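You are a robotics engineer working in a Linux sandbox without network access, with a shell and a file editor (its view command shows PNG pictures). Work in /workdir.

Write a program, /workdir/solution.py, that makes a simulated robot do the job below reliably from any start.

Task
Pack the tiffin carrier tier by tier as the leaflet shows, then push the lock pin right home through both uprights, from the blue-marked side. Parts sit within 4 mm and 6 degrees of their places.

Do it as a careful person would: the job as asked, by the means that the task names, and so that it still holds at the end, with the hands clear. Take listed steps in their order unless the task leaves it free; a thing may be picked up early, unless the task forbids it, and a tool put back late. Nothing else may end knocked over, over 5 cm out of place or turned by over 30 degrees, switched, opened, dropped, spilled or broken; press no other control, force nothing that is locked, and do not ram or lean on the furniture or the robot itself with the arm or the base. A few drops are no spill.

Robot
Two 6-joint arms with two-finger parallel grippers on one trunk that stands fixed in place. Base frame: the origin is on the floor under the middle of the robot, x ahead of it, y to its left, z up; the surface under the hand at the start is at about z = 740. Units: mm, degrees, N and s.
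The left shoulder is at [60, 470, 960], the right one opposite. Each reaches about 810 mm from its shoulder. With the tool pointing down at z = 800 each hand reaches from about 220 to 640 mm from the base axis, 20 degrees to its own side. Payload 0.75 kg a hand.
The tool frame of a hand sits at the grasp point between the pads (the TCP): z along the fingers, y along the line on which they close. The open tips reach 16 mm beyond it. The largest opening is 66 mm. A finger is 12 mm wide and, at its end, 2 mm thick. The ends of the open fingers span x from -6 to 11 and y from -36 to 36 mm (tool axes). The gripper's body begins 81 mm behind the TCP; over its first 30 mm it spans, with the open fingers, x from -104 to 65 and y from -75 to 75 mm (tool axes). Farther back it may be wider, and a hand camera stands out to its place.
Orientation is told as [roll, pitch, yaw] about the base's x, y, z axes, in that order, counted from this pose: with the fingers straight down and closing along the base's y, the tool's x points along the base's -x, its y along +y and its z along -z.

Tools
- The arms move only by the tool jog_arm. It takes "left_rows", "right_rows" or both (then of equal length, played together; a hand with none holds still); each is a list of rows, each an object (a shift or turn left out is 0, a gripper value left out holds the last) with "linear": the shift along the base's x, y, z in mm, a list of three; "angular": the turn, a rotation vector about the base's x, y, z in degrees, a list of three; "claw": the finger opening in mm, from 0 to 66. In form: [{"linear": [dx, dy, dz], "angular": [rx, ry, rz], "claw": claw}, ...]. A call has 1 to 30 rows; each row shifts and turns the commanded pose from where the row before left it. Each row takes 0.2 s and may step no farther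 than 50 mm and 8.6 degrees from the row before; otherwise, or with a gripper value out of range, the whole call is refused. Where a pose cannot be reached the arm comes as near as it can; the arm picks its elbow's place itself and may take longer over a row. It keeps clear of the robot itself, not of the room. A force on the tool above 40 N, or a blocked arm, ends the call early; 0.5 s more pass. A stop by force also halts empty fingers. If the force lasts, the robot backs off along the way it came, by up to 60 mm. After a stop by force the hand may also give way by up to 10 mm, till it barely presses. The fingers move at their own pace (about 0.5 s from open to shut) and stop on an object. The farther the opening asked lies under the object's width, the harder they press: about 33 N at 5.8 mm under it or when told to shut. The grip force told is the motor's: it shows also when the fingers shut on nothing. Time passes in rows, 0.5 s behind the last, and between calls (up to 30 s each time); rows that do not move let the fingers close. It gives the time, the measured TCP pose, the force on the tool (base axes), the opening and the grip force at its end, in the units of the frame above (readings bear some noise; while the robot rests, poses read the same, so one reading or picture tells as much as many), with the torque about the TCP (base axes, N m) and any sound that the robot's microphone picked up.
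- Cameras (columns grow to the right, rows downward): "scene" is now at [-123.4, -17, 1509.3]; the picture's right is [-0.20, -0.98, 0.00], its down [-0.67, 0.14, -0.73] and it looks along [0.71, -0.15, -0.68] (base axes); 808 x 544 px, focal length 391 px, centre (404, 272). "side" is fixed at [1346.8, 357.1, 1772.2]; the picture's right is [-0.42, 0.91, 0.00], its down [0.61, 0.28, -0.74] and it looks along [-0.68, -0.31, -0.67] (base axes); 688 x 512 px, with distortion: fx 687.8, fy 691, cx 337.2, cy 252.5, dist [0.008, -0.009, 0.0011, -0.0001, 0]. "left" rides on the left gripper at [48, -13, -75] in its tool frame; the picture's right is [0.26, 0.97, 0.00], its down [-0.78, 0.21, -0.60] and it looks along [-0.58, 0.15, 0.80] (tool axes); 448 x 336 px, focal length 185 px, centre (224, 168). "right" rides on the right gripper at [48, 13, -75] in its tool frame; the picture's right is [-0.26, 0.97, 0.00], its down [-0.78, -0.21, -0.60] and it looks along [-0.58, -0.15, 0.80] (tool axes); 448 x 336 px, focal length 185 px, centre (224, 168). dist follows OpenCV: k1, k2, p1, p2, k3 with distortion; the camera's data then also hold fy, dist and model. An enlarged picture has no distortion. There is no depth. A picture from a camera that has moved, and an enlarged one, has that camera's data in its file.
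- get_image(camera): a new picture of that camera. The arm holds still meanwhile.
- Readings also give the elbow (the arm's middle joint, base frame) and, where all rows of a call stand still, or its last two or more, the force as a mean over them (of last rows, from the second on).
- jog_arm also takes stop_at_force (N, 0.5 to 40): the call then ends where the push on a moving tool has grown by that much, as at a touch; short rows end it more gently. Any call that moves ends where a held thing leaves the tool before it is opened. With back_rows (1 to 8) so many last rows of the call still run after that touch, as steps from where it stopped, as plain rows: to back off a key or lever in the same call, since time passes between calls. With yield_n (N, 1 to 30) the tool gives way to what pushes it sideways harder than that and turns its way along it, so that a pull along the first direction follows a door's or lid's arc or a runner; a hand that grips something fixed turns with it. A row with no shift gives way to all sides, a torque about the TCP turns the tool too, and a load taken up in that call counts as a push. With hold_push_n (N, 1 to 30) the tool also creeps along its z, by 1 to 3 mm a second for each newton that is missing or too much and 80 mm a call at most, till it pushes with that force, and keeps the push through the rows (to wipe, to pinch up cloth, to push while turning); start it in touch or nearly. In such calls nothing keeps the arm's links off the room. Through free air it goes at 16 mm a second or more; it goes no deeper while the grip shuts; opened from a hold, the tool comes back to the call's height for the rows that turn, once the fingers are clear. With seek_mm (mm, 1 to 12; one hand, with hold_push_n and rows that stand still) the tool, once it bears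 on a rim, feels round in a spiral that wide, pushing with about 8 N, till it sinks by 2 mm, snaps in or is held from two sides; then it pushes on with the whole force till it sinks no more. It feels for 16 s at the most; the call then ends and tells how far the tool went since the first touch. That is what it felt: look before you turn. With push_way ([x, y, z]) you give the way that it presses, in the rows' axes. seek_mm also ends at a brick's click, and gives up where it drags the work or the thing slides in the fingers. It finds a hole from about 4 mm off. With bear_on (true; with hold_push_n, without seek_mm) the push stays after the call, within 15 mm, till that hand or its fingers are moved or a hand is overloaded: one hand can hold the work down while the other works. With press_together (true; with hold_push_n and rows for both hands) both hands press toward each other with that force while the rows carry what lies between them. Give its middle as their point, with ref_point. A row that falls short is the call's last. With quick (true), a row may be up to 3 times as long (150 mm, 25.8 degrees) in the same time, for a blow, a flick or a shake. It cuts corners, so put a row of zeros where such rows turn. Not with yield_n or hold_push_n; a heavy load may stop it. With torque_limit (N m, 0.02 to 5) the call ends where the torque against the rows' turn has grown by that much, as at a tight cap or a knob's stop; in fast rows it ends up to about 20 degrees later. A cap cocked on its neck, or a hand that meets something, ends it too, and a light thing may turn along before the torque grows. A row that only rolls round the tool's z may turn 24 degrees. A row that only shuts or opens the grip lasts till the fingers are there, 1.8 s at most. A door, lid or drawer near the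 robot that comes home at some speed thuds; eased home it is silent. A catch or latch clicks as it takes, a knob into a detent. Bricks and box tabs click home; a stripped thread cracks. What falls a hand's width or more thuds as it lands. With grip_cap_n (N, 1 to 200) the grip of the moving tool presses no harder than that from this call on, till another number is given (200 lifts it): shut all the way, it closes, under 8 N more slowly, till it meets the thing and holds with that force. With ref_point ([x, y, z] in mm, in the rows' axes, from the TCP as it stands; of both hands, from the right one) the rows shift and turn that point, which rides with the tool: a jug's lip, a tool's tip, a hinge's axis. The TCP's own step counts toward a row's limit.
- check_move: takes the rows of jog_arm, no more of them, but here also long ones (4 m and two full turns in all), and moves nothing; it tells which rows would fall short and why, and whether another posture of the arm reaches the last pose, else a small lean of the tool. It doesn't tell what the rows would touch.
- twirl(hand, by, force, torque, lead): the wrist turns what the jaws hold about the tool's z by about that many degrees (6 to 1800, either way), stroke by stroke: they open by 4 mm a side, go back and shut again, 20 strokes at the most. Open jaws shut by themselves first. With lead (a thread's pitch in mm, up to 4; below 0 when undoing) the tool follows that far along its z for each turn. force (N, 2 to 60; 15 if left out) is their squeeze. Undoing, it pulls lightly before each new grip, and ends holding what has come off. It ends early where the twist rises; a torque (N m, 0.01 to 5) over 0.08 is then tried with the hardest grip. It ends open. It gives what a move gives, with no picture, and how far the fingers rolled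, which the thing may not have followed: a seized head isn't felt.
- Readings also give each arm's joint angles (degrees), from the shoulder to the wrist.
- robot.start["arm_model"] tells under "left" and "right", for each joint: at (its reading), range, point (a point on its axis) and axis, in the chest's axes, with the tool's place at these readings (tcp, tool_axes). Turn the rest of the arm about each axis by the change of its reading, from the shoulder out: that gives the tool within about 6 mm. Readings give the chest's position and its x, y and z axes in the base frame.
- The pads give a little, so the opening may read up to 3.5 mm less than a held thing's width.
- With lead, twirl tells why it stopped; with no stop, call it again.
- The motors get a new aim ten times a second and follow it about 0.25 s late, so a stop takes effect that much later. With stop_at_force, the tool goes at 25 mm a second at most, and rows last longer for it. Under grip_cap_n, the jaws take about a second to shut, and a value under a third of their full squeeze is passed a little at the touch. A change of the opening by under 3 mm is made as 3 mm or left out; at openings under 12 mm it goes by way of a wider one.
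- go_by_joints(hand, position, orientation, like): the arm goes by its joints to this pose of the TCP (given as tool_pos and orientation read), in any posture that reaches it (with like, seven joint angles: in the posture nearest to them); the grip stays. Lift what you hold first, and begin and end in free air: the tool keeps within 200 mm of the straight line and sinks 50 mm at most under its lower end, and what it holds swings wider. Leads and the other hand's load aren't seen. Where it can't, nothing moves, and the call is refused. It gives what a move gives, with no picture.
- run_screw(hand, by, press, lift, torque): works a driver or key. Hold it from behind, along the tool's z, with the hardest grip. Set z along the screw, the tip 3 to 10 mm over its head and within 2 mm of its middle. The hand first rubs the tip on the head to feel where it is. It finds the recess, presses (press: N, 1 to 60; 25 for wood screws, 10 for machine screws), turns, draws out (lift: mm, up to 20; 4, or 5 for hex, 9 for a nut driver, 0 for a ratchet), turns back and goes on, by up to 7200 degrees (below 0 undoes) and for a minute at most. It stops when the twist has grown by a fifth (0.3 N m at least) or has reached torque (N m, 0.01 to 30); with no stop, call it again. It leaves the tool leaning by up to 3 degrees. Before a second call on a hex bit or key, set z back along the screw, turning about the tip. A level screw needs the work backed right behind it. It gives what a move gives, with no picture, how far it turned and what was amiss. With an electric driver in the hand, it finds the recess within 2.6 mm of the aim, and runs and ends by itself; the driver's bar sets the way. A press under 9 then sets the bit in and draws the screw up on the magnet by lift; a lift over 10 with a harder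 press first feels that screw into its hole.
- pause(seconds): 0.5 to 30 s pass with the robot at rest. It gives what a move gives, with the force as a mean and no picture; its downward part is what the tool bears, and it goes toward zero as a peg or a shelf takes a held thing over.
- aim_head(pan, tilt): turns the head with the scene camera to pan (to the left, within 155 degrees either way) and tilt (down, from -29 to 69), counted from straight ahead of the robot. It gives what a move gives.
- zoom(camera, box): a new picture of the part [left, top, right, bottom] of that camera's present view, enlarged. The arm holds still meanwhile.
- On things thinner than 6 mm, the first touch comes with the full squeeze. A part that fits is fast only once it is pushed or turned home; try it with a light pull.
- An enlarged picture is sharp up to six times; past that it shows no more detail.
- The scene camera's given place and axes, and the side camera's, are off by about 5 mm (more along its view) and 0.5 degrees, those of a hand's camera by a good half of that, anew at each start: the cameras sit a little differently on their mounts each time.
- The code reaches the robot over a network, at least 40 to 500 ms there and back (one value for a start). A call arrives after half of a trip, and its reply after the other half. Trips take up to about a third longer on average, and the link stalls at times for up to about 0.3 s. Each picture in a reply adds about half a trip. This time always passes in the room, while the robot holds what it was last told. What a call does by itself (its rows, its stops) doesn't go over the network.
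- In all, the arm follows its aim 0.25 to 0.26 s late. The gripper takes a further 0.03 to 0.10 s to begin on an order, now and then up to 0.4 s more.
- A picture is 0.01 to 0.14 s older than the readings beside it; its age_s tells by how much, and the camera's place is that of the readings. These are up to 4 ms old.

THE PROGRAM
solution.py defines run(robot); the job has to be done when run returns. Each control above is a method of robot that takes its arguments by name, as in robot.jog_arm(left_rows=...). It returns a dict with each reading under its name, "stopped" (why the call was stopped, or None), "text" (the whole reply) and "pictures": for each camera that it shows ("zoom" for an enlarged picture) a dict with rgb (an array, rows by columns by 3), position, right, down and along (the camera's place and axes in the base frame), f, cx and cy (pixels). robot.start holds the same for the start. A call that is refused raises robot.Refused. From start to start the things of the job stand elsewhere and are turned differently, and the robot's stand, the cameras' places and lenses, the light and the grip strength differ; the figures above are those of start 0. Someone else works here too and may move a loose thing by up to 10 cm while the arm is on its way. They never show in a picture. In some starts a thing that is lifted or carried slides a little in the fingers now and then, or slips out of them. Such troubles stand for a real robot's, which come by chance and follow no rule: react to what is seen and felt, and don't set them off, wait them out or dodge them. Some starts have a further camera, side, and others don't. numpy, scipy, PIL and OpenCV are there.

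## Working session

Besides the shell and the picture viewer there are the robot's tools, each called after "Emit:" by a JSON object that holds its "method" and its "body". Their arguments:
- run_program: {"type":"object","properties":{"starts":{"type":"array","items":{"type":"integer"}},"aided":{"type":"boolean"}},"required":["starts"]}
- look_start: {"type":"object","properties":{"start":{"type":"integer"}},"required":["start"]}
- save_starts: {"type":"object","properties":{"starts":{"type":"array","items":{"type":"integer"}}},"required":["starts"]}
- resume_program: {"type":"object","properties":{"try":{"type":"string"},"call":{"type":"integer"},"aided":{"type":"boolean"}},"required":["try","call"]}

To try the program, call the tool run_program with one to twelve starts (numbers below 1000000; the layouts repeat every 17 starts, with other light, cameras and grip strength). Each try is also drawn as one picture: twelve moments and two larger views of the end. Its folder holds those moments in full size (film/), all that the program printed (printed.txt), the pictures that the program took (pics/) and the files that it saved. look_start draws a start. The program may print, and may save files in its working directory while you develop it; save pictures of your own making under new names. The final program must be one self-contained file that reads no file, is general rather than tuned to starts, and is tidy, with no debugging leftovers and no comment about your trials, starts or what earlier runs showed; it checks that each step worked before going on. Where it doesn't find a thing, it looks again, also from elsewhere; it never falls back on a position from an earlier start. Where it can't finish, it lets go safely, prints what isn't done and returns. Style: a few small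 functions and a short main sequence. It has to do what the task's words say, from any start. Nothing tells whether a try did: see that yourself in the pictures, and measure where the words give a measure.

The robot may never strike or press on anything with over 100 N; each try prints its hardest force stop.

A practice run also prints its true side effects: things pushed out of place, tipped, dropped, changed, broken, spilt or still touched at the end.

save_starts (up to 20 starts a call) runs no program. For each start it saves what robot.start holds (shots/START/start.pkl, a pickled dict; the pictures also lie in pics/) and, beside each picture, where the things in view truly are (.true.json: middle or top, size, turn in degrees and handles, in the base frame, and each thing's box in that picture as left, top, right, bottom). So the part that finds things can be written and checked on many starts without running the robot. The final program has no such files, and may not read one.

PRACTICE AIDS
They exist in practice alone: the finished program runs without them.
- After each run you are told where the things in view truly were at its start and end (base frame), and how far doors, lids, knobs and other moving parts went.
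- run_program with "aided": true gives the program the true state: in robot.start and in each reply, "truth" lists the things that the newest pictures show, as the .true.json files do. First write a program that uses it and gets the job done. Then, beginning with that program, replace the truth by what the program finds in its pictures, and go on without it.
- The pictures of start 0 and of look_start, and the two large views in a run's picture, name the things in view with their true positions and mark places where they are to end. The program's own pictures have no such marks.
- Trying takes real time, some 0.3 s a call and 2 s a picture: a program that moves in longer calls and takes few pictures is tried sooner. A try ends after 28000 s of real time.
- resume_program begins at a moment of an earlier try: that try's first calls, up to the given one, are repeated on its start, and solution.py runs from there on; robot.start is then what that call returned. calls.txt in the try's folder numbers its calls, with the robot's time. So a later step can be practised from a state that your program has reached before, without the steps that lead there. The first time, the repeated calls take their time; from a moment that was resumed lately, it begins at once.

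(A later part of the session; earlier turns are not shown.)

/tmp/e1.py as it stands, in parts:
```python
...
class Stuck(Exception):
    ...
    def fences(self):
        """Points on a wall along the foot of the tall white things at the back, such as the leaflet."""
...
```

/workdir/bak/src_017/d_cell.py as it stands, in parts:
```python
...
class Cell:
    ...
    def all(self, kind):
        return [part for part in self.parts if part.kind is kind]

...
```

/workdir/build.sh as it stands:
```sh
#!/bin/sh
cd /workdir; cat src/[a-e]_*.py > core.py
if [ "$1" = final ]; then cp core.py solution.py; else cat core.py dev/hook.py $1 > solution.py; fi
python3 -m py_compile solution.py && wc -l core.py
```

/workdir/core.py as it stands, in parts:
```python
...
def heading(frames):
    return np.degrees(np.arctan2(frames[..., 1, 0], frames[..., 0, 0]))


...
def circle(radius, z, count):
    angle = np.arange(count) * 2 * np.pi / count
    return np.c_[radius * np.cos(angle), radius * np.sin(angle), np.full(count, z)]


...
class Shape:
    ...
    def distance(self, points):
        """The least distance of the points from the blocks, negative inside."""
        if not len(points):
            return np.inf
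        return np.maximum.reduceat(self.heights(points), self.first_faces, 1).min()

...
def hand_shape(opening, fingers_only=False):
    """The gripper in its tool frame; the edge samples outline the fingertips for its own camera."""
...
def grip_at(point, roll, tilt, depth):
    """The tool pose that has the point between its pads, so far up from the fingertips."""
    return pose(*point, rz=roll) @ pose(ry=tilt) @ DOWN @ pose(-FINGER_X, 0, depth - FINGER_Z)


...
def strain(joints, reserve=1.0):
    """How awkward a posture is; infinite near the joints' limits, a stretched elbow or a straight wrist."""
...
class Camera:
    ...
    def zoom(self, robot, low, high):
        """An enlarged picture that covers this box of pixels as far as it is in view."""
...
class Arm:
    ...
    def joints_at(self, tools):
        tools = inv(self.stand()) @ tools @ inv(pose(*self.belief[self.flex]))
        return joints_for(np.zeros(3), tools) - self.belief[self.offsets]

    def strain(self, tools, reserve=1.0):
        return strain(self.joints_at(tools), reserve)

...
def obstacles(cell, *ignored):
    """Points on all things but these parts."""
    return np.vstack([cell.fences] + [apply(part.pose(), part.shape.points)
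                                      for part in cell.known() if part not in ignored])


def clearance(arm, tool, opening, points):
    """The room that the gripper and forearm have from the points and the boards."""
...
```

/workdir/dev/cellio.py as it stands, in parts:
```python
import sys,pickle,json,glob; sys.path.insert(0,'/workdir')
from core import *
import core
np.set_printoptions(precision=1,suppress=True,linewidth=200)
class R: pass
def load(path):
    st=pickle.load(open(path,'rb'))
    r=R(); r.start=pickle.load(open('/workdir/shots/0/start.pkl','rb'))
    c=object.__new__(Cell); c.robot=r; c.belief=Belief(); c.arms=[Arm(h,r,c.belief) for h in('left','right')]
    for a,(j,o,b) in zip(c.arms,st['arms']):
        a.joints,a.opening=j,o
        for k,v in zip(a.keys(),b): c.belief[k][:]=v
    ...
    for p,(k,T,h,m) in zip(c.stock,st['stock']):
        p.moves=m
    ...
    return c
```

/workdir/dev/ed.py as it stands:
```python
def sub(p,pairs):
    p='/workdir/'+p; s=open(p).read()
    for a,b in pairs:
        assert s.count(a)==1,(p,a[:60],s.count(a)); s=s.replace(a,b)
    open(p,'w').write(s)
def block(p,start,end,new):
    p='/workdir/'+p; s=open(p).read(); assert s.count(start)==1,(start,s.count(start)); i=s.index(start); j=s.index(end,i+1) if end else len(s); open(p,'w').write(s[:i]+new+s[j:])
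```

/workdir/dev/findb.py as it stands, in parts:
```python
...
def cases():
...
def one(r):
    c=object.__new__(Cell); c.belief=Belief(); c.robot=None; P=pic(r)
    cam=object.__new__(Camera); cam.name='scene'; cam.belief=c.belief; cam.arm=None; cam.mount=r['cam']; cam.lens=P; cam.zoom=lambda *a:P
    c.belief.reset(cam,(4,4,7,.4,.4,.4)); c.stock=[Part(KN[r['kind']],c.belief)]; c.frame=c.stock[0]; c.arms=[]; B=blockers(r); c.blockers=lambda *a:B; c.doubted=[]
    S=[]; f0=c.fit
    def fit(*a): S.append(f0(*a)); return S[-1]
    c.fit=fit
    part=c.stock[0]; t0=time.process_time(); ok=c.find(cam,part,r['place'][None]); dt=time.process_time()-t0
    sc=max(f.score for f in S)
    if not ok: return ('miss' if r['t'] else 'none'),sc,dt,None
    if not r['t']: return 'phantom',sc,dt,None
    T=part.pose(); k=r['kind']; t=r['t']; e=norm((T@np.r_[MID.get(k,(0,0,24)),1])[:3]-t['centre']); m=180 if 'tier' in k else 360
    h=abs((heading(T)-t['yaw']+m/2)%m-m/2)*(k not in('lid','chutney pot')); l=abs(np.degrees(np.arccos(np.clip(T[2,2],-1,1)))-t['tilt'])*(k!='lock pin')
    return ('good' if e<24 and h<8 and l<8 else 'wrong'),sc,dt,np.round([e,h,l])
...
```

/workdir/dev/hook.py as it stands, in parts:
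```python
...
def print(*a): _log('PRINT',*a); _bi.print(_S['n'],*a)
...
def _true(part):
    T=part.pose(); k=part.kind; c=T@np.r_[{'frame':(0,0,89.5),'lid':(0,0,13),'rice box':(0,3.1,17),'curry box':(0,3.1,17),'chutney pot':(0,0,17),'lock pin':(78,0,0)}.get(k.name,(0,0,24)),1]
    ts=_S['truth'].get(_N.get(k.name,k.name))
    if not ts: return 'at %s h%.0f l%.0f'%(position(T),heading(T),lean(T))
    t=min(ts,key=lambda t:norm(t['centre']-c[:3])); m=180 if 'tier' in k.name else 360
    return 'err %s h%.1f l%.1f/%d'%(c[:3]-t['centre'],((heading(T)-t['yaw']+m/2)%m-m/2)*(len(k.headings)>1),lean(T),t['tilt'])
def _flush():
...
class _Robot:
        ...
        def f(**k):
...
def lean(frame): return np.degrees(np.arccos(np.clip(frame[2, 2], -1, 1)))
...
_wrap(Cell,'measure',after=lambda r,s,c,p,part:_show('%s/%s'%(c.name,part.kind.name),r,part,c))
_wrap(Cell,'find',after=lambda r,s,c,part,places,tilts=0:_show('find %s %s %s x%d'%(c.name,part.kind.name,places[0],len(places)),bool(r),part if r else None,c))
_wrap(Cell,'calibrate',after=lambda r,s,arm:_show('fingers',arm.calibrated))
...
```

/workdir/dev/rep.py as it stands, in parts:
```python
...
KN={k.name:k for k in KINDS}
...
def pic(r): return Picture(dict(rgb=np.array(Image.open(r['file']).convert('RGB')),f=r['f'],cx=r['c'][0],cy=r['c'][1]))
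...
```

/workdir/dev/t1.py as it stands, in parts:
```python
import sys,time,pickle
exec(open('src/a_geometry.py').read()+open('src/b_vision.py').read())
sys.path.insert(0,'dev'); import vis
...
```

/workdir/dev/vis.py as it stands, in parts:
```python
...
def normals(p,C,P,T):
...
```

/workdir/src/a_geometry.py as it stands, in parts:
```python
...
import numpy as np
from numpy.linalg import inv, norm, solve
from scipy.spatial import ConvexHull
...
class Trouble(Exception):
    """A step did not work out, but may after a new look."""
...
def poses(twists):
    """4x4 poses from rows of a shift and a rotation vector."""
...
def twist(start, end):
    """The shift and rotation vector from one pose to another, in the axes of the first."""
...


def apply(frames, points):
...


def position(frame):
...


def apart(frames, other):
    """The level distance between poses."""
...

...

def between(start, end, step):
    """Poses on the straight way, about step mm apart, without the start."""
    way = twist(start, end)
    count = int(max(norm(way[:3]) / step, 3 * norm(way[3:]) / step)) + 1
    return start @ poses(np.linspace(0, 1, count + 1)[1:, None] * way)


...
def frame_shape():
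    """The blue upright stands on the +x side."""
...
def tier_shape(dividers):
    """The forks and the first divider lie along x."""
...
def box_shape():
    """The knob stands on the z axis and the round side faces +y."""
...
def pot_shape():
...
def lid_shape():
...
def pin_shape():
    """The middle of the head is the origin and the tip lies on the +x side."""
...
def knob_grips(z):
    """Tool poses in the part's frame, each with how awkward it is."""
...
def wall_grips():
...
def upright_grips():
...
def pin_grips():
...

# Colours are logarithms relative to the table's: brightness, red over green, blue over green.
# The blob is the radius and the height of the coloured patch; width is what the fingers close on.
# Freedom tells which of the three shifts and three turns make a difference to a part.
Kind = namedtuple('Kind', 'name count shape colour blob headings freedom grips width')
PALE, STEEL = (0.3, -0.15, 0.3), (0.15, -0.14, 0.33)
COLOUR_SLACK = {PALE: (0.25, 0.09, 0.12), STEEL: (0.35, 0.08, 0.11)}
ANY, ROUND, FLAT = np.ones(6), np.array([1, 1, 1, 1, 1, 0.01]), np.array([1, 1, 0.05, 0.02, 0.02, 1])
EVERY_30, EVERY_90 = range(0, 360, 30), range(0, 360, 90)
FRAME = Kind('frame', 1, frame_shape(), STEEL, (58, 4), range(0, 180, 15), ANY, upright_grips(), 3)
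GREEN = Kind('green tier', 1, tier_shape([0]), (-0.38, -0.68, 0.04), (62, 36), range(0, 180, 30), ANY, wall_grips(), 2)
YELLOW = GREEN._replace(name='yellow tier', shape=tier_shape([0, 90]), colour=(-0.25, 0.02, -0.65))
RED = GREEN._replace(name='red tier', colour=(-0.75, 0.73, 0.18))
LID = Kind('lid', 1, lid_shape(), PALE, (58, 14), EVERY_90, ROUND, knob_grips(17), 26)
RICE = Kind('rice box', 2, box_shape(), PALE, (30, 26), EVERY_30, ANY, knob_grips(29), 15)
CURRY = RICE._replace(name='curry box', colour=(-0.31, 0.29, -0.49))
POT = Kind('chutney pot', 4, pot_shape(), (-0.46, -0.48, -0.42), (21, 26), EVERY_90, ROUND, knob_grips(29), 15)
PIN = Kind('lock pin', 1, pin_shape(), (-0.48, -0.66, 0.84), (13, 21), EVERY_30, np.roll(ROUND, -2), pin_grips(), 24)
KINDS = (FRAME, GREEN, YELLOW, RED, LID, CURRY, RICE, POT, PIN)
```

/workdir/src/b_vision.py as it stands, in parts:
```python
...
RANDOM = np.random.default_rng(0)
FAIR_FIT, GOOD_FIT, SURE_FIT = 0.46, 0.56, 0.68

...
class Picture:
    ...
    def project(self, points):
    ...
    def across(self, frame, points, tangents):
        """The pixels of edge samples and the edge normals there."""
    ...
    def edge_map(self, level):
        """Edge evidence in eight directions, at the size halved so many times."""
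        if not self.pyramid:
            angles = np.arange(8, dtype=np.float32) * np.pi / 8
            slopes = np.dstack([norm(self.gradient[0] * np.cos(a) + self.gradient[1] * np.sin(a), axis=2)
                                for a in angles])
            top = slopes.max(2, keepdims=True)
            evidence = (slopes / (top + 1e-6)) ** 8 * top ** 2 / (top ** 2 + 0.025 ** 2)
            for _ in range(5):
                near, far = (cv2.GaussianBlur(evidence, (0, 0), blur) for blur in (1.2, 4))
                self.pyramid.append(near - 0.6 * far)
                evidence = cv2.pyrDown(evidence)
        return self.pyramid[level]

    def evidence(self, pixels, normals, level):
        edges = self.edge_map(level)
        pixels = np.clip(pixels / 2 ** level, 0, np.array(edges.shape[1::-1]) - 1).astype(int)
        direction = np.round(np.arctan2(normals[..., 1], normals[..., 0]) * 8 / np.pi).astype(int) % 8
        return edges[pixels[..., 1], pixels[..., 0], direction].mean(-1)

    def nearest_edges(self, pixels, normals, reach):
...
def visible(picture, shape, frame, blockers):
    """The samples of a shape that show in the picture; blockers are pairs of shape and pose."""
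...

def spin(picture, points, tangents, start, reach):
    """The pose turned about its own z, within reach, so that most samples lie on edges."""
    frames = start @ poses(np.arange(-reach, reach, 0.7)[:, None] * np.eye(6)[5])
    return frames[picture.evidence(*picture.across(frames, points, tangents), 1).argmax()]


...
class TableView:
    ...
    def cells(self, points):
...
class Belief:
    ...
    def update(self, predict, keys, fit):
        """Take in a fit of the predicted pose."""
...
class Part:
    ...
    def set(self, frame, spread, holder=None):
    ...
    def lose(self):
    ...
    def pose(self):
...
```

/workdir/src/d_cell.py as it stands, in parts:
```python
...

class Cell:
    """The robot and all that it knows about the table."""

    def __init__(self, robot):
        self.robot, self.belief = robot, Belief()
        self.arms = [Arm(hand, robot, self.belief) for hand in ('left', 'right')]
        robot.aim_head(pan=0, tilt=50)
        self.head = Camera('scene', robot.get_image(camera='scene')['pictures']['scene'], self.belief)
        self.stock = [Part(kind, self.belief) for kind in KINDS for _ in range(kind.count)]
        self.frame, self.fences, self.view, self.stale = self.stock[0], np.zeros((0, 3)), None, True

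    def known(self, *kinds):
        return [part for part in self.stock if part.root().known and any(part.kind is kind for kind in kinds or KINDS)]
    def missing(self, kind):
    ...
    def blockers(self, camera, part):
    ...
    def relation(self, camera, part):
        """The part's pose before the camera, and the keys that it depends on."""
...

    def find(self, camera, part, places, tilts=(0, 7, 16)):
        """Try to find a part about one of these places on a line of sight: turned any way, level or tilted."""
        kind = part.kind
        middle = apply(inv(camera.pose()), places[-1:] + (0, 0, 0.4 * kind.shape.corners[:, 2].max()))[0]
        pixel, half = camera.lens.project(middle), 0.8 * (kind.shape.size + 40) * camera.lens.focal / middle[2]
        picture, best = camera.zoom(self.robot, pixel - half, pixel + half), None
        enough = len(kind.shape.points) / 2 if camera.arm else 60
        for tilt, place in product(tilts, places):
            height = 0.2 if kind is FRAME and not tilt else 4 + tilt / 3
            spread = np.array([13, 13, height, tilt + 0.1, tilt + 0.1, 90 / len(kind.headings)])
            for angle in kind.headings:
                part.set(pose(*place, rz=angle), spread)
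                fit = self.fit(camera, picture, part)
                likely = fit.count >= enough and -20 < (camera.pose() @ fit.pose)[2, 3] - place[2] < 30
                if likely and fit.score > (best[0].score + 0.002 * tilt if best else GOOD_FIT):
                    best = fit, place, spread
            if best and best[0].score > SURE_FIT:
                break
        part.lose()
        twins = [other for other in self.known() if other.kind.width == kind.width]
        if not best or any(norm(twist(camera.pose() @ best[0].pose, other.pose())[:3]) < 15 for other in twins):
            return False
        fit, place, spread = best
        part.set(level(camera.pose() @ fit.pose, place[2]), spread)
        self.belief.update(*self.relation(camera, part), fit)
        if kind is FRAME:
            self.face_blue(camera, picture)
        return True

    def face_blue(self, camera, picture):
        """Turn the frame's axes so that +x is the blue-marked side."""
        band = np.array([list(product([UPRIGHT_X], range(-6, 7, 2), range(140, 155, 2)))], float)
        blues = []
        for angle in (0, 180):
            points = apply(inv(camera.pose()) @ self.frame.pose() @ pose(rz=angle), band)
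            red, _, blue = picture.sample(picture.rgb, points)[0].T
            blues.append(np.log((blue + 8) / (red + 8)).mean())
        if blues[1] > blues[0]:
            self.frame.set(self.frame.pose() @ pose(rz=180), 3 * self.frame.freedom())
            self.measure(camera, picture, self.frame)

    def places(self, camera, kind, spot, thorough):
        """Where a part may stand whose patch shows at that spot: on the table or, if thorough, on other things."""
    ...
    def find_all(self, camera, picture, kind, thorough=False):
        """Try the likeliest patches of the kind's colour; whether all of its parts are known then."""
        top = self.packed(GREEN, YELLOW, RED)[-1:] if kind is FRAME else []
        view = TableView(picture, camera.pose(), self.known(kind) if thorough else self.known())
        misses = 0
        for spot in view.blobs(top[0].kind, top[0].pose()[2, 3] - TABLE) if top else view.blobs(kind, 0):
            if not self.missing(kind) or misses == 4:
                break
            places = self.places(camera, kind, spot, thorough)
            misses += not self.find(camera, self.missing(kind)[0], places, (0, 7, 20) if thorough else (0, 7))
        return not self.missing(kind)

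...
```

```bash
cd /workdir && grep -n "headings\|EVERY_\|tilts" src/*.py dev/hook.py | cut -c1-140 && python3 - <<'EOF'
import sys; sys.path.insert(0,'dev')
from ed import *
block('src/a_geometry.py',"# Colours are logarithms","KINDS = (",'''# Colours are logarithms relative to the table's: brightness, red over green, blue over green.
# The blob is the radius and the height of the coloured patch; width is what the fingers close on.
# A part looks the same again after the turn. Freedom tells which of its three shifts and three turns matter.
Kind = namedtuple('Kind', 'name count shape colour blob turn freedom grips width')
PALE, STEEL = (0.3, -0.15, 0.3), (0.25, -0.17, 0.35)
COLOUR_SLACK = {PALE: (0.25, 0.09, 0.12), STEEL: (0.35, 0.11, 0.11)}
ANY, ROUND, FLAT = np.ones(6), np.array([1, 1, 1, 1, 1, 0.01]), np.array([1, 1, 0.05, 0.02, 0.02, 1])
FRAME = Kind('frame', 1, frame_shape(), STEEL, (58, 4), 180, ANY, upright_grips(), 3)
GREEN = Kind('green tier', 1, tier_shape([0]), (-0.38, -0.68, 0.04), (62, 36), 180, ANY, wall_grips(), 2)
YELLOW = GREEN._replace(name='yellow tier', shape=tier_shape([0, 90]), colour=(-0.25, 0.02, -0.65))
RED = GREEN._replace(name='red tier', colour=(-0.75, 0.73, 0.18))
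LID = Kind('lid', 1, lid_shape(), PALE, (58, 14), 1, ROUND, knob_grips(17), 26)
RICE = Kind('rice box', 2, box_shape(), PALE, (30, 26), 360, ANY, knob_grips(29), 15)
CURRY = RICE._replace(name='curry box', colour=(-0.31, 0.29, -0.49))
POT = Kind('chutney pot', 4, pot_shape(), (-0.46, -0.48, -0.42), (21, 26), 1, ROUND, knob_grips(29), 15)
PIN = Kind('lock pin', 1, pin_shape(), (-0.48, -0.66, 0.84), (13, 21), 360, np.roll(ROUND, -2), pin_grips(), 24)
''')
sub('src/b_vision.py',[
('''    def evidence(self, pixels, normals, level):
        edges = self.edge_map(level)
        pixels = np.clip(pixels / 2 ** level, 0, np.array(edges.shape[1::-1]) - 1).astype(int)
        direction = np.round(np.arctan2(normals[..., 1], normals[..., 0]) * 8 / np.pi).astype(int) % 8
        return edges[pixels[..., 1], pixels[..., 0], direction].mean(-1)
''','''    def evidence(self, pixels, normals, level, reach=0):
        """How well a set of samples lies on edges; with a reach, for each shift by up to so many cells."""
        edges = self.edge_map(level)
        column, row = np.moveaxis(np.clip(pixels / 2 ** level, 0, np.array(edges.shape[1::-1]) - 1).astype(int), -1, 0)
        direction = np.round(np.arctan2(normals[..., 1], normals[..., 0]) * 8 / np.pi).astype(int) % 8
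        if not reach:
            return edges[row, column, direction].mean(-1)
        padded = np.pad(np.moveaxis(edges, 2, 0), ((0, 0), (reach, reach), (reach, reach)))
        return sliding_window_view(padded, (2 * reach + 1,) * 2, (1, 2))[direction, row, column].mean(-3)
'''),
('''def spin(picture''','''def sweep(picture, kind, camera, place, blockers):
    """The likeliest poses of a part within 30 mm of a place: three level ones, then five tilted ones."""
    shape, middle = kind.shape, apply(inv(camera), place[None])[0]
    level = int(np.clip(np.log2(SWEEP_CELL * picture.focal / middle[2]), 0, 4))
    cell = 2 ** level * middle[2] / picture.focal
    reach, step = int(30 / cell) + 1, min(8, np.degrees(9 / shape.size))
    tilts = poses([(0, 0, 0, x * step, y * step, 0) for x, y in product(range(-3, 4), repeat=2) if x * x + y * y < 11])
    votes, frames = [], []
    for angle in np.arange(0, kind.turn, np.degrees(9 / shape.radius)):
        start = inv(camera) @ pose(*place, rz=angle)
        points, tangents = visible(picture, shape, start, blockers + [(shape, start)])
        some = RANDOM.permutation(len(points))[:120]
        if len(some) >= 25:
            maps = picture.evidence(*picture.across(start @ tilts, points[some], tangents[some]), level, reach)
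            for tilt, shifts in zip(tilts, maps):
                row, column = np.unravel_index(shifts.argmax(), shifts.shape)
                ray = camera[:3, :3] @ (middle + cell * np.array([column - reach, row - reach, 0]))
                votes.append(shifts.max())
                frames.append(pose(*position(camera) + ray * (place[2] - camera[2, 3]) / ray[2], rz=angle) @ tilt)
    ranked = [frames[i] for i in np.argsort(votes)[::-1]]
    return (distinct((frame for frame in ranked if lean(frame) < 1), 3, shape)
            + distinct((frame for frame in ranked if lean(frame) > 1), 5, shape))


def distinct(frames, count, shape):
    """So many of the first poses that put the shape in clearly different places."""
    chosen = []
    for frame in frames:
        if all(norm(apply(frame - other, shape.corners), axis=1).max() > 0.3 * shape.size for other in chosen):
            chosen.append(frame)
        if len(chosen) == count:
            break
    return chosen


def spin(picture'''),
("FAIR_FIT, GOOD_FIT","SWEEP_CELL = 4.0\nFAIR_FIT, GOOD_FIT"),
])
sub('src/a_geometry.py',[("from numpy.linalg","from numpy.lib.stride_tricks import sliding_window_view\nfrom numpy.linalg")])
block('src/d_cell.py',"    def find(self","    def face_blue",'''    def find(self, camera, part, places):
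        """Try to find a part about one of these places on a line of sight: turned any way, level or tilted."""
        kind = part.kind
        middle = apply(inv(camera.pose()), places[-1:] + (0, 0, 0.4 * kind.shape.corners[:, 2].max()))[0]
        pixel, half = camera.lens.project(middle), 0.8 * (kind.shape.size + 40) * camera.lens.focal / middle[2]
        picture, best = camera.zoom(self.robot, pixel - half, pixel + half), None
        enough, top = len(kind.shape.points) / 2 if camera.arm else 60, GOOD_FIT
        for place in places:
            for start in sweep(picture, kind, camera.pose(), place, self.blockers(camera, part)):
                tilted = lean(start) > 1
                spread = np.array([6, 6, 6, 5, 5, 4] if tilted else [6, 6, 0.2 if kind is FRAME else 4, 0.1, 0.1, 4])
                part.set(start, spread)
                fit = self.fit(camera, picture, part)
                found, score = camera.pose() @ fit.pose, fit.score - 0.02 * tilted
                if score > top and fit.count >= enough and -20 < found[2, 3] - place[2] < 30:
                    best, top = (fit, found, start, spread), score
        part.lose()
        if not best or not self.credible(kind, best[1], top):
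            return False
        fit, _, start, spread = best
        part.set(start, spread * (2, 2, 1, 1, 1, 2))
        self.belief.update(*self.relation(camera, part), fit)
        if kind is FRAME:
            self.face_blue(camera, picture)
        return True

    def credible(self, kind, found, score):
        """Whether a find is neither a part that is known already nor a weak one that a hand has refuted."""
        twins = [other.pose() for other in self.known() if other.kind.width == kind.width]
        return (all(norm(twist(found, other)[:3]) > 15 for other in twins)
                and (score > SURE_FIT or all(apart(found, other) > 60 for other in self.refuted)))

''')
sub('src/d_cell.py',[("            misses += not self.find(camera, self.missing(kind)[0], places, (0, 7, 20) if thorough else (0, 7))","            misses += not self.find(camera, self.missing(kind)[0], places)"),
("np.zeros((0, 3)), None, True\n","np.zeros((0, 3)), None, True\n        self.refuted = []\n")])
sub('src/e_task.py',[("""        part.lose()
        raise Trouble('the %s is not under""","""        cell.refuted.append(part.pose())
        part.lose()
        raise Trouble('the %s is not under""")])
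sub('dev/hook.py',[("(len(k.headings)>1)","(k.turn>1)"),("places,tilts=0:","places:")])
sub('dev/findb.py',[("c.doubted=[]","c.refuted=[]"),("sc=max(f.score for f in S)","sc=max([f.score for f in S]+[0])")])
EOF
./build.sh; time python3 dev/findb.py hard
```

```text
src/a_geometry.py:314:Kind = namedtuple('Kind', 'name count shape colour blob headings freedom grips width')
src/a_geometry.py:318:EVERY_30, EVERY_90 = range(0, 360, 30), range(0, 360, 90)
src/a_geometry.py:323:LID = Kind('lid', 1, lid_shape(), PALE, (58, 14), EVERY_90, ROUND, knob_grips(17), 26)
src/a_geometry.py:324:RICE = Kind('rice box', 2, box_shape(), PALE, (30, 26), EVERY_30, ANY, knob_grips(29), 15)
src/a_geometry.py:326:POT = Kind('chutney pot', 4, pot_shape(), (-0.46, -0.48, -0.42), (21, 26), EVERY_90, ROUND, knob_grips(29), 15)
src/a_geometry.py:327:PIN = Kind('lock pin', 1, pin_shape(), (-0.48, -0.66, 0.84), (13, 21), EVERY_30, np.roll(ROUND, -2), pin_grips(), 24)
src/d_cell.py:92:    def find(self, camera, part, places, tilts=(0, 7, 16)):
src/d_cell.py:99:        for tilt, place in product(tilts, places):
src/d_cell.py:101:            spread = np.array([13, 13, height, tilt + 0.1, tilt + 0.1, 90 / len(kind.headings)])
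src/d_cell.py:102:            for angle in kind.headings:
dev/hook.py:15:    return 'err %s h%.1f l%.1f/%d'%(c[:3]-t['centre'],((heading(T)-t['yaw']+m/2)%m-m/2)*(len(k.headings)>1),lean(T),t['tilt']
dev/hook.py:73:_wrap(Cell,'find',after=lambda r,s,c,part,places,tilts=0:_show('find %s %s %s x%d'%(c.name,part.kind.name,places[0],len(place
1595 core.py
79 Counter({'good': 62, 'none': 8, 'miss': 4, 'phantom': 3, 'wrong': 2}) cpu 1.1 good scores [0.58, 0.62, 0.64, 0.69]
019_start10 17 rice box [ 647.9 -426.8  745. ] tilt 9 wrong 0.68 [27.  1.  0.]
019_start3 421 yellow tier [325.  256.8 745. ] tilt None phantom 0.83 None
019_start9 10 yellow tier [359.4 382.7 745. ] tilt None phantom 0.80 None
021_start10 366 yellow tier [334.6 379.4 745. ] tilt None phantom 0.85 None
022_start35 17 rice box [ 661.9 -400.3  745. ] tilt 12 wrong 0.75 [25.  0.  0.]
022_start35 18 rice box [ 658.8 -167.6  745. ] tilt 14 miss 0.38 None
022_start35 21 rice box [223.8 292.6 745. ] tilt None none 0.56 None
022_start37 15 rice box [ 648.  -406.1  745. ] tilt 6 miss 0.56 None
022_start41 17 curry box [ 492.6 -490.4  745. ] tilt 6 miss 0.67 None
022_start43 18 rice box [ 572.5 -168.3  745. ] tilt 9 miss 0.58 None
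real	0m46.869s
user	1m27.816s
sys	0m2.828s
```

```bash
cd /workdir && cat > dev/findv.py <<'EOF'
import sys; sys.path.insert(0,'/workdir/dev')
from findb import *
import findb
C=pickle.load(open('/tmp/cases.pkl','rb')); ims=[]
for a in sys.argv[1:]:
    run,n=a.split(':'); r=next(r for r in C if r['run'].endswith(run) and r['pic']==int(n)); F=[]
    f0=core.fit_shape
    def fs(p,sh,st,sp,b,solid=True):
        f=f0(p,sh,st,sp,b,solid); F.append((st,f)); return f
    core.fit_shape=fs; print(a,r['t'],one(r)); core.fit_shape=f0; P=pic(r); sh=KN[r['kind']].shape
    for st,f in F:
        A,B=r['cam']@st,r['cam']@f.pose
        print('   ',position(A),'h%.0f'%heading(A),twist(level(A,0),A)[3:5],'-> %.2f'%f.score,position(B),'h%.0f'%heading(B),twist(level(B,0),B)[3:5])
    im=np.ascontiguousarray(P.rgb.astype(np.uint8)); f=max((f for _,f in F),key=lambda f:f.score); pts,_=visible(P,sh,f.pose,[(sh,f.pose)])
    for u in P.project(apply(f.pose,pts)): cv2.circle(im,tuple(int(v) for v in u),1,(255,0,255),-1)
    ims.append(im[120:420,200:610,::-1])
while len(ims)%2: ims.append(ims[0]*0)
cv2.imwrite('/tmp/a.png',cv2.resize(np.vstack([np.hstack(ims[i:i+2]) for i in range(0,len(ims),2)]),None,fx=1.6,fy=1.6))
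EOF
python3 dev/findv.py 022_start35:18 022_start37:15 022_start41:17 022_start43:18
```

```text
022_start35:18 {'name': 'rice box', 'centre': [667.0, -165.0, 766.0], 'size': [110.0, 52.0, 34.0], 'yaw': 72.0, 'tilt': 14, 'foot_top_z': [739.0, 793.0]} ('miss', np.float64(0.38062459094557066), 2.409093054, None)
    [ 638.8 -165.6  745. ] h78 [-0. -0.] -> 0.34 [ 644.4 -166.3  744.2] h73 [0.3 0.4]
    [ 638.9 -176.   745. ] h95 [-0.  0.] -> 0.30 [ 646.2 -177.9  737.6] h99 [-0.   0.1]
    [ 643.7 -155.7  745. ] h52 [-0. -0.] -> 0.31 [ 642.5 -159.4  745.1] h57 [0.1 0.3]
    [ 653.8 -170.6  745. ] h78 [-16.  -0.] -> 0.36 [ 649.9 -169.6  749.9] h79 [-18.7  -1.6]
    [ 643.8 -176.5  745. ] h86 [-8.  8.] -> 0.38 [ 652.6 -170.   746.7] h77 [-12.5  -0.1]
    [ 648.8 -173.6  745. ] h58 [-16.3  15.7] -> 0.34 [ 652.3 -170.7  748.7] h68 [-25.    7.8]
    [ 638.8 -151.8  745. ] h35 [8. 8.] -> 0.37 [ 645.4 -152.9  741.5] h36 [5.6 9.7]
    [ 648.8 -170.1  745. ] h96 [-16.1  -7.8] -> 0.36 [ 653.4 -168.8  747. ] h84 [-19.1  -6.3]
022_start37:15 {'name': 'rice box', 'centre': [655.0, -413.0, 762.0], 'size': [110.0, 52.0, 34.0], 'yaw': -174.0, 'tilt': 6, 'foot_top_z': [739.0, 786.0]} ('good', np.float64(0.5857523749593594), 2.165543757, array([7., 2., 1.]))
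    [ 648.  -406.1  745. ] h-169 [0. 0.] -> 0.50 [ 654.5 -409.9  737.9] h-171 [ 1.5 -2.4]
    [ 637.8 -403.6  745. ] h173 [0. 0.] -> 0.49 [ 654.8 -410.2  737.4] h-171 [ 1.3 -2.2]
    [ 612.9 -390.5  745. ] h-91 [ 0. -0.] -> 0.30 [ 608.2 -384.4  750.9] h-90 [0.5 0.2]
    [ 642.9 -408.4  745. ] h-169 [8. 0.] -> 0.55 [ 642.3 -404.   749.2] h-172 [ 1.6 -4.3]
    [ 632.7 -413.   745. ] h-180 [24.1 -7.7] -> 0.38 [ 617.8 -401.6  763.3] h-175 [24.8 -7.9]
    [ 612.9 -387.   745. ] h176 [-16.3 -15.7] -> 0.37 [ 609.4 -383.1  756.7] h174 [-10.9 -22.1]
    [ 648.  -402.5  745. ] h-160 [ 8.2 15.9] -> 0.59 [ 646.3 -405.8  745.9] h-172 [-1.4 -4.8]
    [ 612.9 -394.   745. ] h165 [ -0. -24.] -> 0.38 [ 607.4 -382.8  757.5] h173 [-10.5 -23.7]
022_start41:17 {'name': 'curry box', 'centre': [493.0, -502.0, 762.0], 'size': [110.0, 52.0, 34.0], 'yaw': -87.0, 'tilt': 6, 'foot_top_z': [738.0, 786.0]} ('wrong', np.float64(0.7008542014796755), 2.187832995, array([30.,  3.,  6.]))
    [ 487.9 -488.9  745. ] h-83 [-0.  0.] -> 0.70 [ 511.9 -505.   725.9] h-89 [-1.3  2.6]
    [ 492.6 -494.   745. ] h-100 [-0. -0.] -> 0.70 [ 512.5 -505.4  725.3] h-89 [-1.1  2.6]
    [ 488.  -481.7  745. ] h-57 [-0.  0.] -> 0.30 [ 478.4 -468.7  758.8] h-62 [ 1.5 -0.1]
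    [ 492.6 -479.6  745. ] h-81 [24.1  7.7] -> 0.30 [ 488.  -469.6  755.3] h-80 [25.  15.9]
    [ 483.4 -469.5  745. ] h-72 [16.3 15.7] -> 0.38 [ 479.2 -463.4  762.5] h-76 [18.4 17.7]
    [ 492.6 -490.4  745. ] h-84 [16.1 -7.8] -> 0.40 [ 486.3 -482.7  754.5] h-91 [17.5 -0.5]
    [ 474.2 -466.6  745. ] h-65 [-0. 24.] -> 0.32 [ 481.9 -466.9  743. ] h-72 [ 3.7 25.5]
    [ 474.2 -473.7  745. ] h-84 [-8.2 15.9] -> 0.38 [ 494.4 -471.7  742.7] h-73 [18.  20.3]
022_start43:18 {'name': 'rice box', 'centre': [563.0, -181.0, 766.0], 'size': [110.0, 52.0, 34.0], 'yaw': 141.0, 'tilt': 9, 'foot_top_z': [740.0, 792.0]} ('miss', np.float64(0.5779990744797225), 1.8446499879999987, None)
    [ 568.  -167.8  745. ] h139 [-0. -0.] -> 0.45 [ 584.7 -171.3  731. ] h138 [ 0.9 -0.9]
    [ 563.6 -170.7  745. ] h156 [ 0. -0.] -> 0.28 [ 550.2 -166.   761.8] h151 [0.3 0.7]
    [ 568.  -164.5  745. ] h121 [ 0. -0.] -> 0.44 [ 585.  -171.4  730.8] h138 [ 0.8 -0.8]
    [ 568.  -167.8  745. ] h139 [-0. -8.] -> 0.58 [ 563.  -166.1  751.4] h140 [ 3.4 -4.7]
    [ 568.  -164.5  745. ] h138 [-16.1   7.8] -> 0.37 [ 555.8 -158.7  760.8] h136 [-18.7   4.9]
    [ 568.  -171.1  745. ] h156 [-0.  8.] -> 0.31 [ 583.7 -176.1  724.3] h148 [1.2 5.4]
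    [ 581.6 -175.9  745. ] h156 [-0. 24.] -> 0.22 [ 585.8 -174.6  743. ] h157 [-3.7 33.3]
    [ 577.  -175.4  745. ] h137 [-8.4 23.9] -> 0.35 [ 571.4 -163.4  745.8] h133 [-17.4  10.5]
```

View /tmp/a.png

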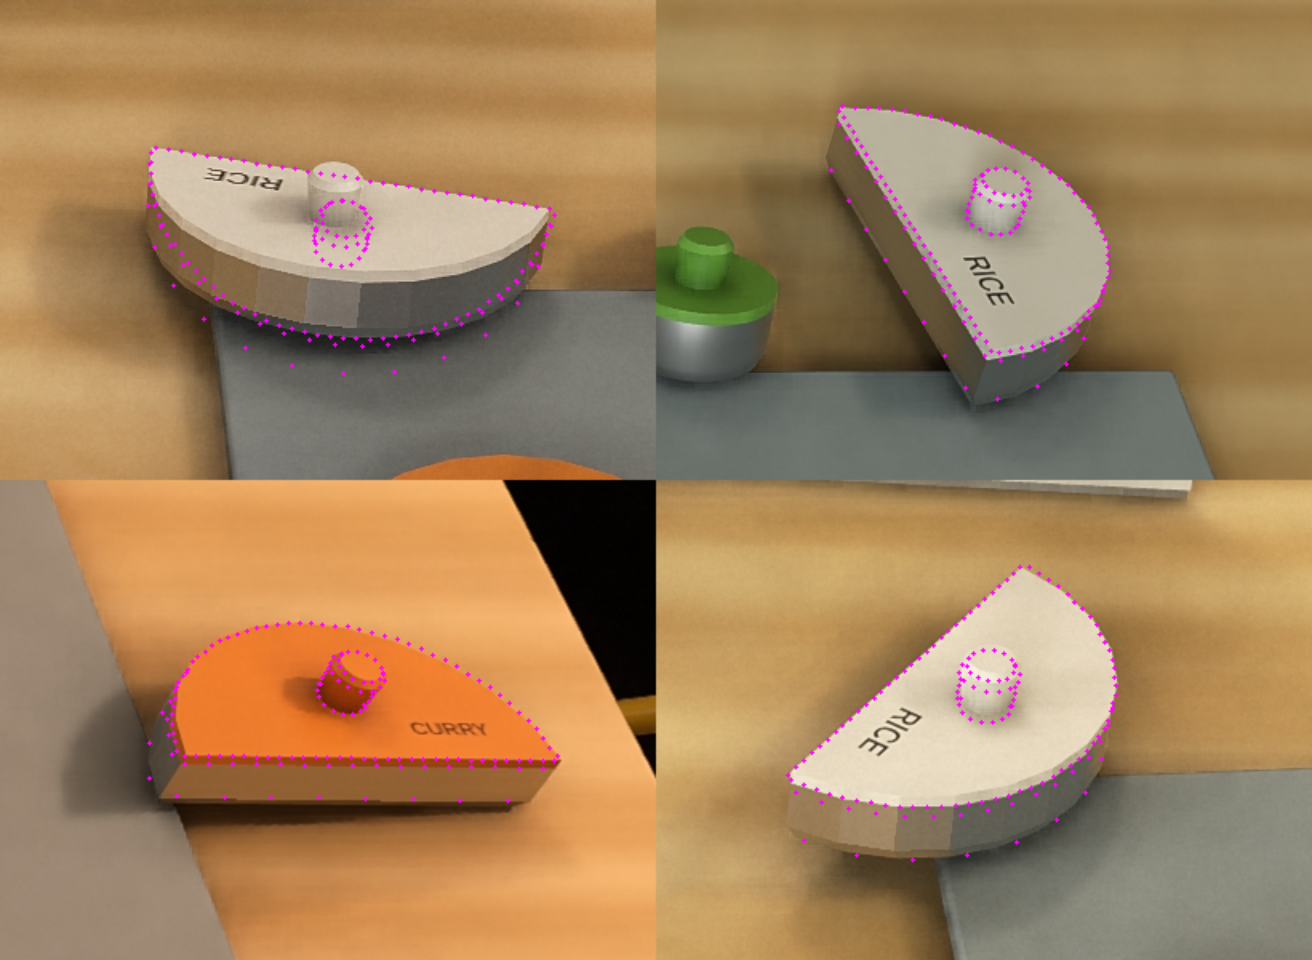

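```bash
cd /workdir && python3 - <<'EOF'
import sys; sys.path.insert(0,'dev')
from ed import *
sub('src/b_vision.py',[("""            top = slopes.max(2, keepdims=True)
            evidence = (slopes / (top + 1e-6)) ** 8 * top ** 2 / (top ** 2 + 0.025 ** 2)
""","""            top = slopes.max(2, keepdims=True)
            sharp = np.maximum(top - 0.9 * cv2.GaussianBlur(top, (0, 0), 2)[..., None], 0)
            evidence = (slopes / (top + 1e-6)) ** 8 * sharp ** 2 / (sharp ** 2 + 0.008 ** 2)
""")])
EOF
./build.sh; time python3 dev/findb.py hard; python3 - <<'EOF'
import sys; sys.path.insert(0,'/workdir/dev')
from findb import *
C=pickle.load(open('/tmp/cases.pkl','rb'))
r=next(r for r in C if r['run'].endswith('022_start35') and r['pic']==18); P=pic(r)
e=[cv2.resize(np.clip(P.edge_map(l).max(2)/P.edge_map(l).max()*400,0,255).astype(np.uint8),(808,544),interpolation=0) for l in (0,1,2,3)]
cv2.imwrite('/tmp/a.png',cv2.resize(np.vstack([np.hstack(e[:2]),np.hstack(e[2:])]),None,fx=.75,fy=.75,interpolation=3))
EOF
```

```text
1596 core.py
79 Counter({'good': 66, 'none': 8, 'phantom': 3, 'wrong': 2}) cpu 1.8 good scores [0.58, 0.62, 0.64, 0.69]
019_start3 421 yellow tier [325.  256.8 745. ] tilt None phantom 0.83 None
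019_start9 10 yellow tier [359.4 382.7 745. ] tilt None phantom 0.80 None
021_start10 16 rice box [ 647.4 -425.7  745. ] tilt 9 wrong 0.59 [34.  2.  0.]
021_start10 366 yellow tier [334.6 379.4 745. ] tilt None phantom 0.86 None
022_start35 17 rice box [ 661.9 -400.3  745. ] tilt 12 wrong 0.75 [24.  0.  0.]
022_start35 21 rice box [223.8 292.6 745. ] tilt None none 0.54 None
real	1m15.804s
user	2m23.457s
sys	0m3.360s
```

```bash
cd /workdir && python3 - <<'EOF'
import sys; sys.path.insert(0,'dev')
from ed import *
block('src/d_cell.py',"    def find(self","    def credible",'''    def attempt(self, camera, picture, part, start):
        """Fit a part from a guess. The score favours standing level and is zero for an unlikely fit."""
        tilted = lean(start) > 1
        spread = np.array([5, 5, 6, 5, 5, 4] if tilted else [5, 5, 0.2 if part.kind is FRAME else 4, 0.1, 0.1, 4])
        part.set(start, spread)
        fit = self.fit(camera, picture, part)
        found = camera.pose() @ fit.pose
        likely = fit.count >= (len(part.shape.points) / 2 if camera.arm else 60) and abs(found - start)[2, 3] < 28
        part.lose()
        return Attempt(likely * (fit.score - 0.02 * tilted), fit, slid_to(found, camera.pose(), start[2, 3]), spread)

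    def find(self, camera, part, places):
        """Try to find a part about one of these places on a line of sight: turned any way, level or tilted."""
        kind = part.kind
        middle = apply(inv(camera.pose()), places[-1:] + (0, 0, 0.4 * kind.shape.corners[:, 2].max()))[0]
        pixel, half = camera.lens.project(middle), 0.8 * (kind.shape.size + 40) * camera.lens.focal / middle[2]
        picture = camera.zoom(self.robot, pixel - half, pixel + half)
        attempts = [self.attempt(camera, picture, part, start) for place in places
                    for start in sweep(picture, kind, camera.pose(), place, self.blockers(camera, part))]
        for _ in range(3):
            attempts.sort(key=lambda attempt: -attempt.score)
            attempts += [self.attempt(camera, picture, part, best.pose) for best in attempts[:1]]
        best = max(attempts, key=lambda attempt: attempt.score, default=None)
        if not best or best.score < GOOD_FIT or not self.credible(kind, best):
            return False
        part.set(best.pose if best.spread[3] > 1 else level(best.pose, best.pose[2, 3]), best.spread * (2, 2, 1, 1, 1, 2))
        self.belief.update(*self.relation(camera, part), best.fit)
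        if kind is FRAME:
            self.face_blue(camera, picture)
        return True

''')
block('src/d_cell.py',"    def credible","    def face_blue",'''    def credible(self, kind, find):
        """Whether a find is neither a part that is known already nor a weak one that a hand has refuted."""
        twins = [other.pose() for other in self.known() if other.kind.width == kind.width]
        return (all(norm(twist(find.pose, other)[:3]) > 15 for other in twins)
                and (find.score > SURE_FIT or all(apart(find.pose, other) > 60 for other in self.refuted)))

''')
sub('src/d_cell.py',[("class Cell:","Attempt = namedtuple('Attempt', 'score fit pose spread')\n\n\nclass Cell:")])
sub('src/a_geometry.py',[('def between(','''def slid_to(frame, eye, z):
    """The pose moved along the line of sight from that eye, to that height."""
    ray = position(frame) - position(eye)
    return pose(*ray * (z - frame[2, 3]) / ray[2]) @ frame


def between(''')])
sub('src/b_vision.py',[("""                ray = camera[:3, :3] @ (middle + cell * np.array([column - reach, row - reach, 0]))
                votes.append(shifts.max())
                frames.append(pose(*position(camera) + ray * (place[2] - camera[2, 3]) / ray[2], rz=angle) @ tilt)
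""","""                shifted = camera @ pose(cell * (column - reach), cell * (row - reach)) @ start @ tilt
                votes.append(shifts.max())
                frames.append(slid_to(shifted, camera, place[2]))
""")])
EOF
./build.sh; time python3 dev/findb.py hard; time python3 dev/findb.py rest
```

```text
1610 core.py
79 Counter({'good': 67, 'none': 8, 'phantom': 3, 'miss': 1}) cpu 2.8 good scores [0.57, 0.62, 0.65, 0.7]
019_start3 421 yellow tier [325.  256.8 745. ] tilt None phantom 0.83 None
019_start9 10 yellow tier [359.4 382.7 745. ] tilt None phantom 0.81 None
021_start10 366 yellow tier [334.6 379.4 745. ] tilt None phantom 0.85 None
022_start35 21 rice box [223.8 292.6 745. ] tilt None none 0.57 None
022_start43 18 rice box [ 572.5 -168.3  745. ] tilt 9 miss 0.58 None
363 Counter({'good': 315, 'none': 48}) cpu 1.8 good scores [0.6, 0.69, 0.74, 0.78]
real	1m56.280s
user	3m41.137s
sys	0m4.040s

real	5m37.605s
user	10m59.043s
sys	0m4.692s
```

```bash
cd /workdir && ls runs/022_start37/cell*; cat > /tmp/k.py <<'EOF'
import sys; sys.path.insert(0,'/workdir/dev')
from cellio import *
c=load('runs/022_start37/cell0224.pkl')
p=[p for p in c.known(RICE) if not p.holder][0]; print(position(p.pose()),heading(p.pose()))
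pts=obstacles(c,p); print('fence min x near', c.fences[(abs(c.fences[:,1])<60)][:,0].min())
for arm in c.arms:
  x,y,_=position(p.pose())-arm.shoulder; print(arm.hand,np.hypot(x,y))
  a=np.degrees(np.arctan2(y,x))-heading(p.pose())
  for flip in (0,180):
   for tilt in (35,40,45,50,55,60,65):
    t=-tilt if not flip else tilt
    g=grip_at((0,0,29),a+flip,t,7.3-abs(t)/18); T=p.pose()@g
    if np.isfinite(arm.joints_at(T)).all(): print(flip,t,arm.joints_at(T).round(),'strain %.1f %.1f'%(arm.strain(T),arm.strain(T,0.3)),'lift %.1f'%arm.strain(pose(z=25)@T),'back %.1f'%arm.strain(T@pose(z=-75)),'clear',[round(float(clearance(arm,T@pose(z=-b),31,pts))) for b in (0,30,75)], 'own %.1f'%hand_shape(15).distance(apply(inv(g),p.shape.points[p.shape.points[:,2]<21.1])))
EOF
python3 /tmp/k.py
```

```text
runs/022_start37/cell0021.pkl
runs/022_start37/cell0064.pkl
runs/022_start37/cell0151.pkl
runs/022_start37/cell0185.pkl
runs/022_start37/cell0201.pkl
runs/022_start37/cell0224.pkl
runs/022_start37/cell0237.pkl
runs/022_start37/cell0250.pkl
runs/022_start37/cell0263.pkl
runs/022_start37/cell0276.pkl
runs/022_start37/cell0289.pkl
runs/022_start37/cell0302.pkl
runs/022_start37/cell0315.pkl
[612.3   6.2 745.5] 89.63447157985622
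fence min x near 712.0
left 721.190069404525
0 -40 [-42.  70.  35.   6.  37.  -5.] strain inf inf lift inf back 0.0 clear [49, 64, 104] own 1.2
0 -45 [-42.  66.  45.   7.  26.  -6.] strain inf 1.1 lift 1.0 back inf clear [40, 59, 76] own 1.2
0 -50 [-42.  64.  52.   8.  16.  -6.] strain inf 0.3 lift inf back inf clear [31, 47, 70] own 1.3
0 -55 [-42.  63.  57.  11.   7. -10.] strain inf inf lift inf back inf clear [22, 39, 64] own 1.4
0 -60 [ -42.   62.   61.  176.    4. -175.] strain inf inf lift inf back inf clear [13, 28, 51] own 1.2
0 -65 [ -42.   63.   64.  183.   13. -181.] strain inf inf lift inf back inf clear [4, 17, 36] own 1.4
180 35 [-42.  75.  21.   6.  50. 175.] strain inf inf lift inf back inf clear [42, 56, 100] own 1.2
180 40 [-42.  68.  38.   6.  35. 175.] strain inf inf lift inf back inf clear [29, 51, 85] own 1.2
180 45 [-42.  65.  47.   7.  24. 174.] strain inf inf lift inf back inf clear [16, 37, 68] own 1.2
180 50 [-42.  63.  53.   8.  15. 173.] strain inf inf lift inf back inf clear [3, 22, 51] own 1.3
180 55 [-42.  63.  58.  13.   6. 168.] strain inf inf lift inf back inf clear [-10, 8, 33] own 1.4
180 60 [-42.  63.  62. 178.   5.   3.] strain inf inf lift inf back inf clear [-22, -7, 15] own 1.2
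180 65 [-42.  63.  64. 183.  13.  -2.] strain inf inf lift inf back inf clear [-34, -22, -3] own 1.4
right 729.1741594855084
0 -40 [41. 77. 19. -4. 47.  0.] strain inf inf lift inf back 0.0 clear [35, 62, 88] own 1.2
0 -45 [41. 70. 36. -4. 31.  0.] strain inf inf lift inf back inf clear [40, 58, 75] own 1.2
0 -50 [41. 67. 45. -4. 21. -0.] strain inf 1.0 lift 0.9 back inf clear [31, 43, 38] own 1.2
0 -55 [41. 65. 51. -3. 11. -1.] strain inf inf lift inf back inf clear [22, 28, 28] own 1.3
0 -60 [  41.   65.   56.  156.    3. -160.] strain inf inf lift inf back inf clear [13, 28, 28] own 1.1
0 -65 [  41.   65.   59.  174.   11. -178.] strain inf inf lift inf back inf clear [4, 17, 26] own 1.4
180 40 [ 41.  74.  26.  -4.  43. 180.] strain inf inf lift inf back inf clear [29, 52, 45] own 1.2
180 45 [ 41.  69.  39.  -4.  30. 180.] strain inf inf lift inf back inf clear [16, 37, 45] own 1.2
180 50 [ 41.  66.  47.  -4.  19. 180.] strain inf inf lift inf back inf clear [3, 22, 33] own 1.2
180 55 [ 41.  65.  53.  -3.  10. 179.] strain inf inf lift inf back inf clear [-10, 8, 28] own 1.3
180 60 [ 41.  65.  57. 169.   4.   7.] strain inf inf lift inf back inf clear [-22, -7, 15] own 1.1
180 65 [ 41.  65.  59. 175.  12.   2.] strain inf inf lift inf back inf clear [-34, -22, -3] own 1.4
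```

```bash
cd /workdir && python3 - <<'EOF'
import pickle,glob,numpy as np
s=pickle.load(open('shots/0/start.pkl','rb'))
m=s['arm_model']['left']
print(type(m), list(m) if isinstance(m,dict) else '')
J=m['joints'] if isinstance(m,dict) and 'joints' in m else m
for j in J: print(j)
import sys; sys.path.insert(0,'.')
from core import *
Q=[]
for f in glob.glob('runs/02*/servo.pkl')+glob.glob('runs/019*/servo.pkl'):
    for r in pickle.load(open(f,'rb')): Q.append(np.r_[r['j1'],r['aim']])
Q=np.array(Q); print(np.nanmin(Q,0).round(),np.nanmax(Q,0).round())
EOF
```

```text
<class 'dict'> ['at', 'range', 'point', 'axis', 'slides', 'tcp', 'tool_axes']
at
range
point
axis
slides
tcp
tool_axes
[ -72.  -39.   21.  -59.   19. -171.  -72.  -40.   22.  -58.   18. -171.] [ 73.  67. 149.  68. 121. 160.  74.  67. 149.  68. 120. 160.]
```

```bash
cd /workdir && python3 - <<'EOF'
import pickle,glob,numpy as np
for n in (0,3):
  s=pickle.load(open('shots/%d/start.pkl'%n,'rb'))
  for h in ('left','right'):
    m=s['arm_model'][h]; print(m['at'],m['range'])
EOF
grep -h "short by\|fell short\|out of reach" runs/0*/log.txt | cut -c1-260 | head -5
```

```text
[61.53, 24.12, 0.01, 56.76, 0.07, 100.43, 61.23] [[-175.0, 175.0], [-104.0, 70.0], [0.0, 0.0], [2.0, 178.0], [-175.0, 175.0], [-105.0, 126.0], [-175.0, 175.0]]
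[24.92, 2.43, 0.0, 90.94, 0.03, 87.79, 24.73] [[-175.0, 175.0], [-104.0, 70.0], [0.0, 0.0], [2.0, 178.0], [-175.0, 175.0], [-105.0, 126.0], [-175.0, 175.0]]
[53.91, 27.15, 0.0, 56.7, 0.02, 97.46, 53.64] [[-175.0, 175.0], [-104.0, 70.0], [0.0, 0.0], [2.0, 178.0], [-175.0, 175.0], [-105.0, 126.0], [-175.0, 175.0]]
[49.95, 5.48, 0.0, 78.51, -0.03, 97.31, 49.65] [[-175.0, 175.0], [-104.0, 70.0], [0.0, 0.0], [2.0, 178.0], [-175.0, 175.0], [-105.0, 126.0], [-175.0, 175.0]]
251  384 PRINT Looking again: the place of the rice box is out of reach
266  394 PRINT Looking again: the place of the rice box is out of reach
279  394 PRINT Looking again: the place of the rice box is out of reach
292  394 PRINT Looking again: the place of the rice box is out of reach
    raise Trouble('the %s arm was stopped: %s' % (self.hand, reply['stopped'] or 'out of reach'))
```

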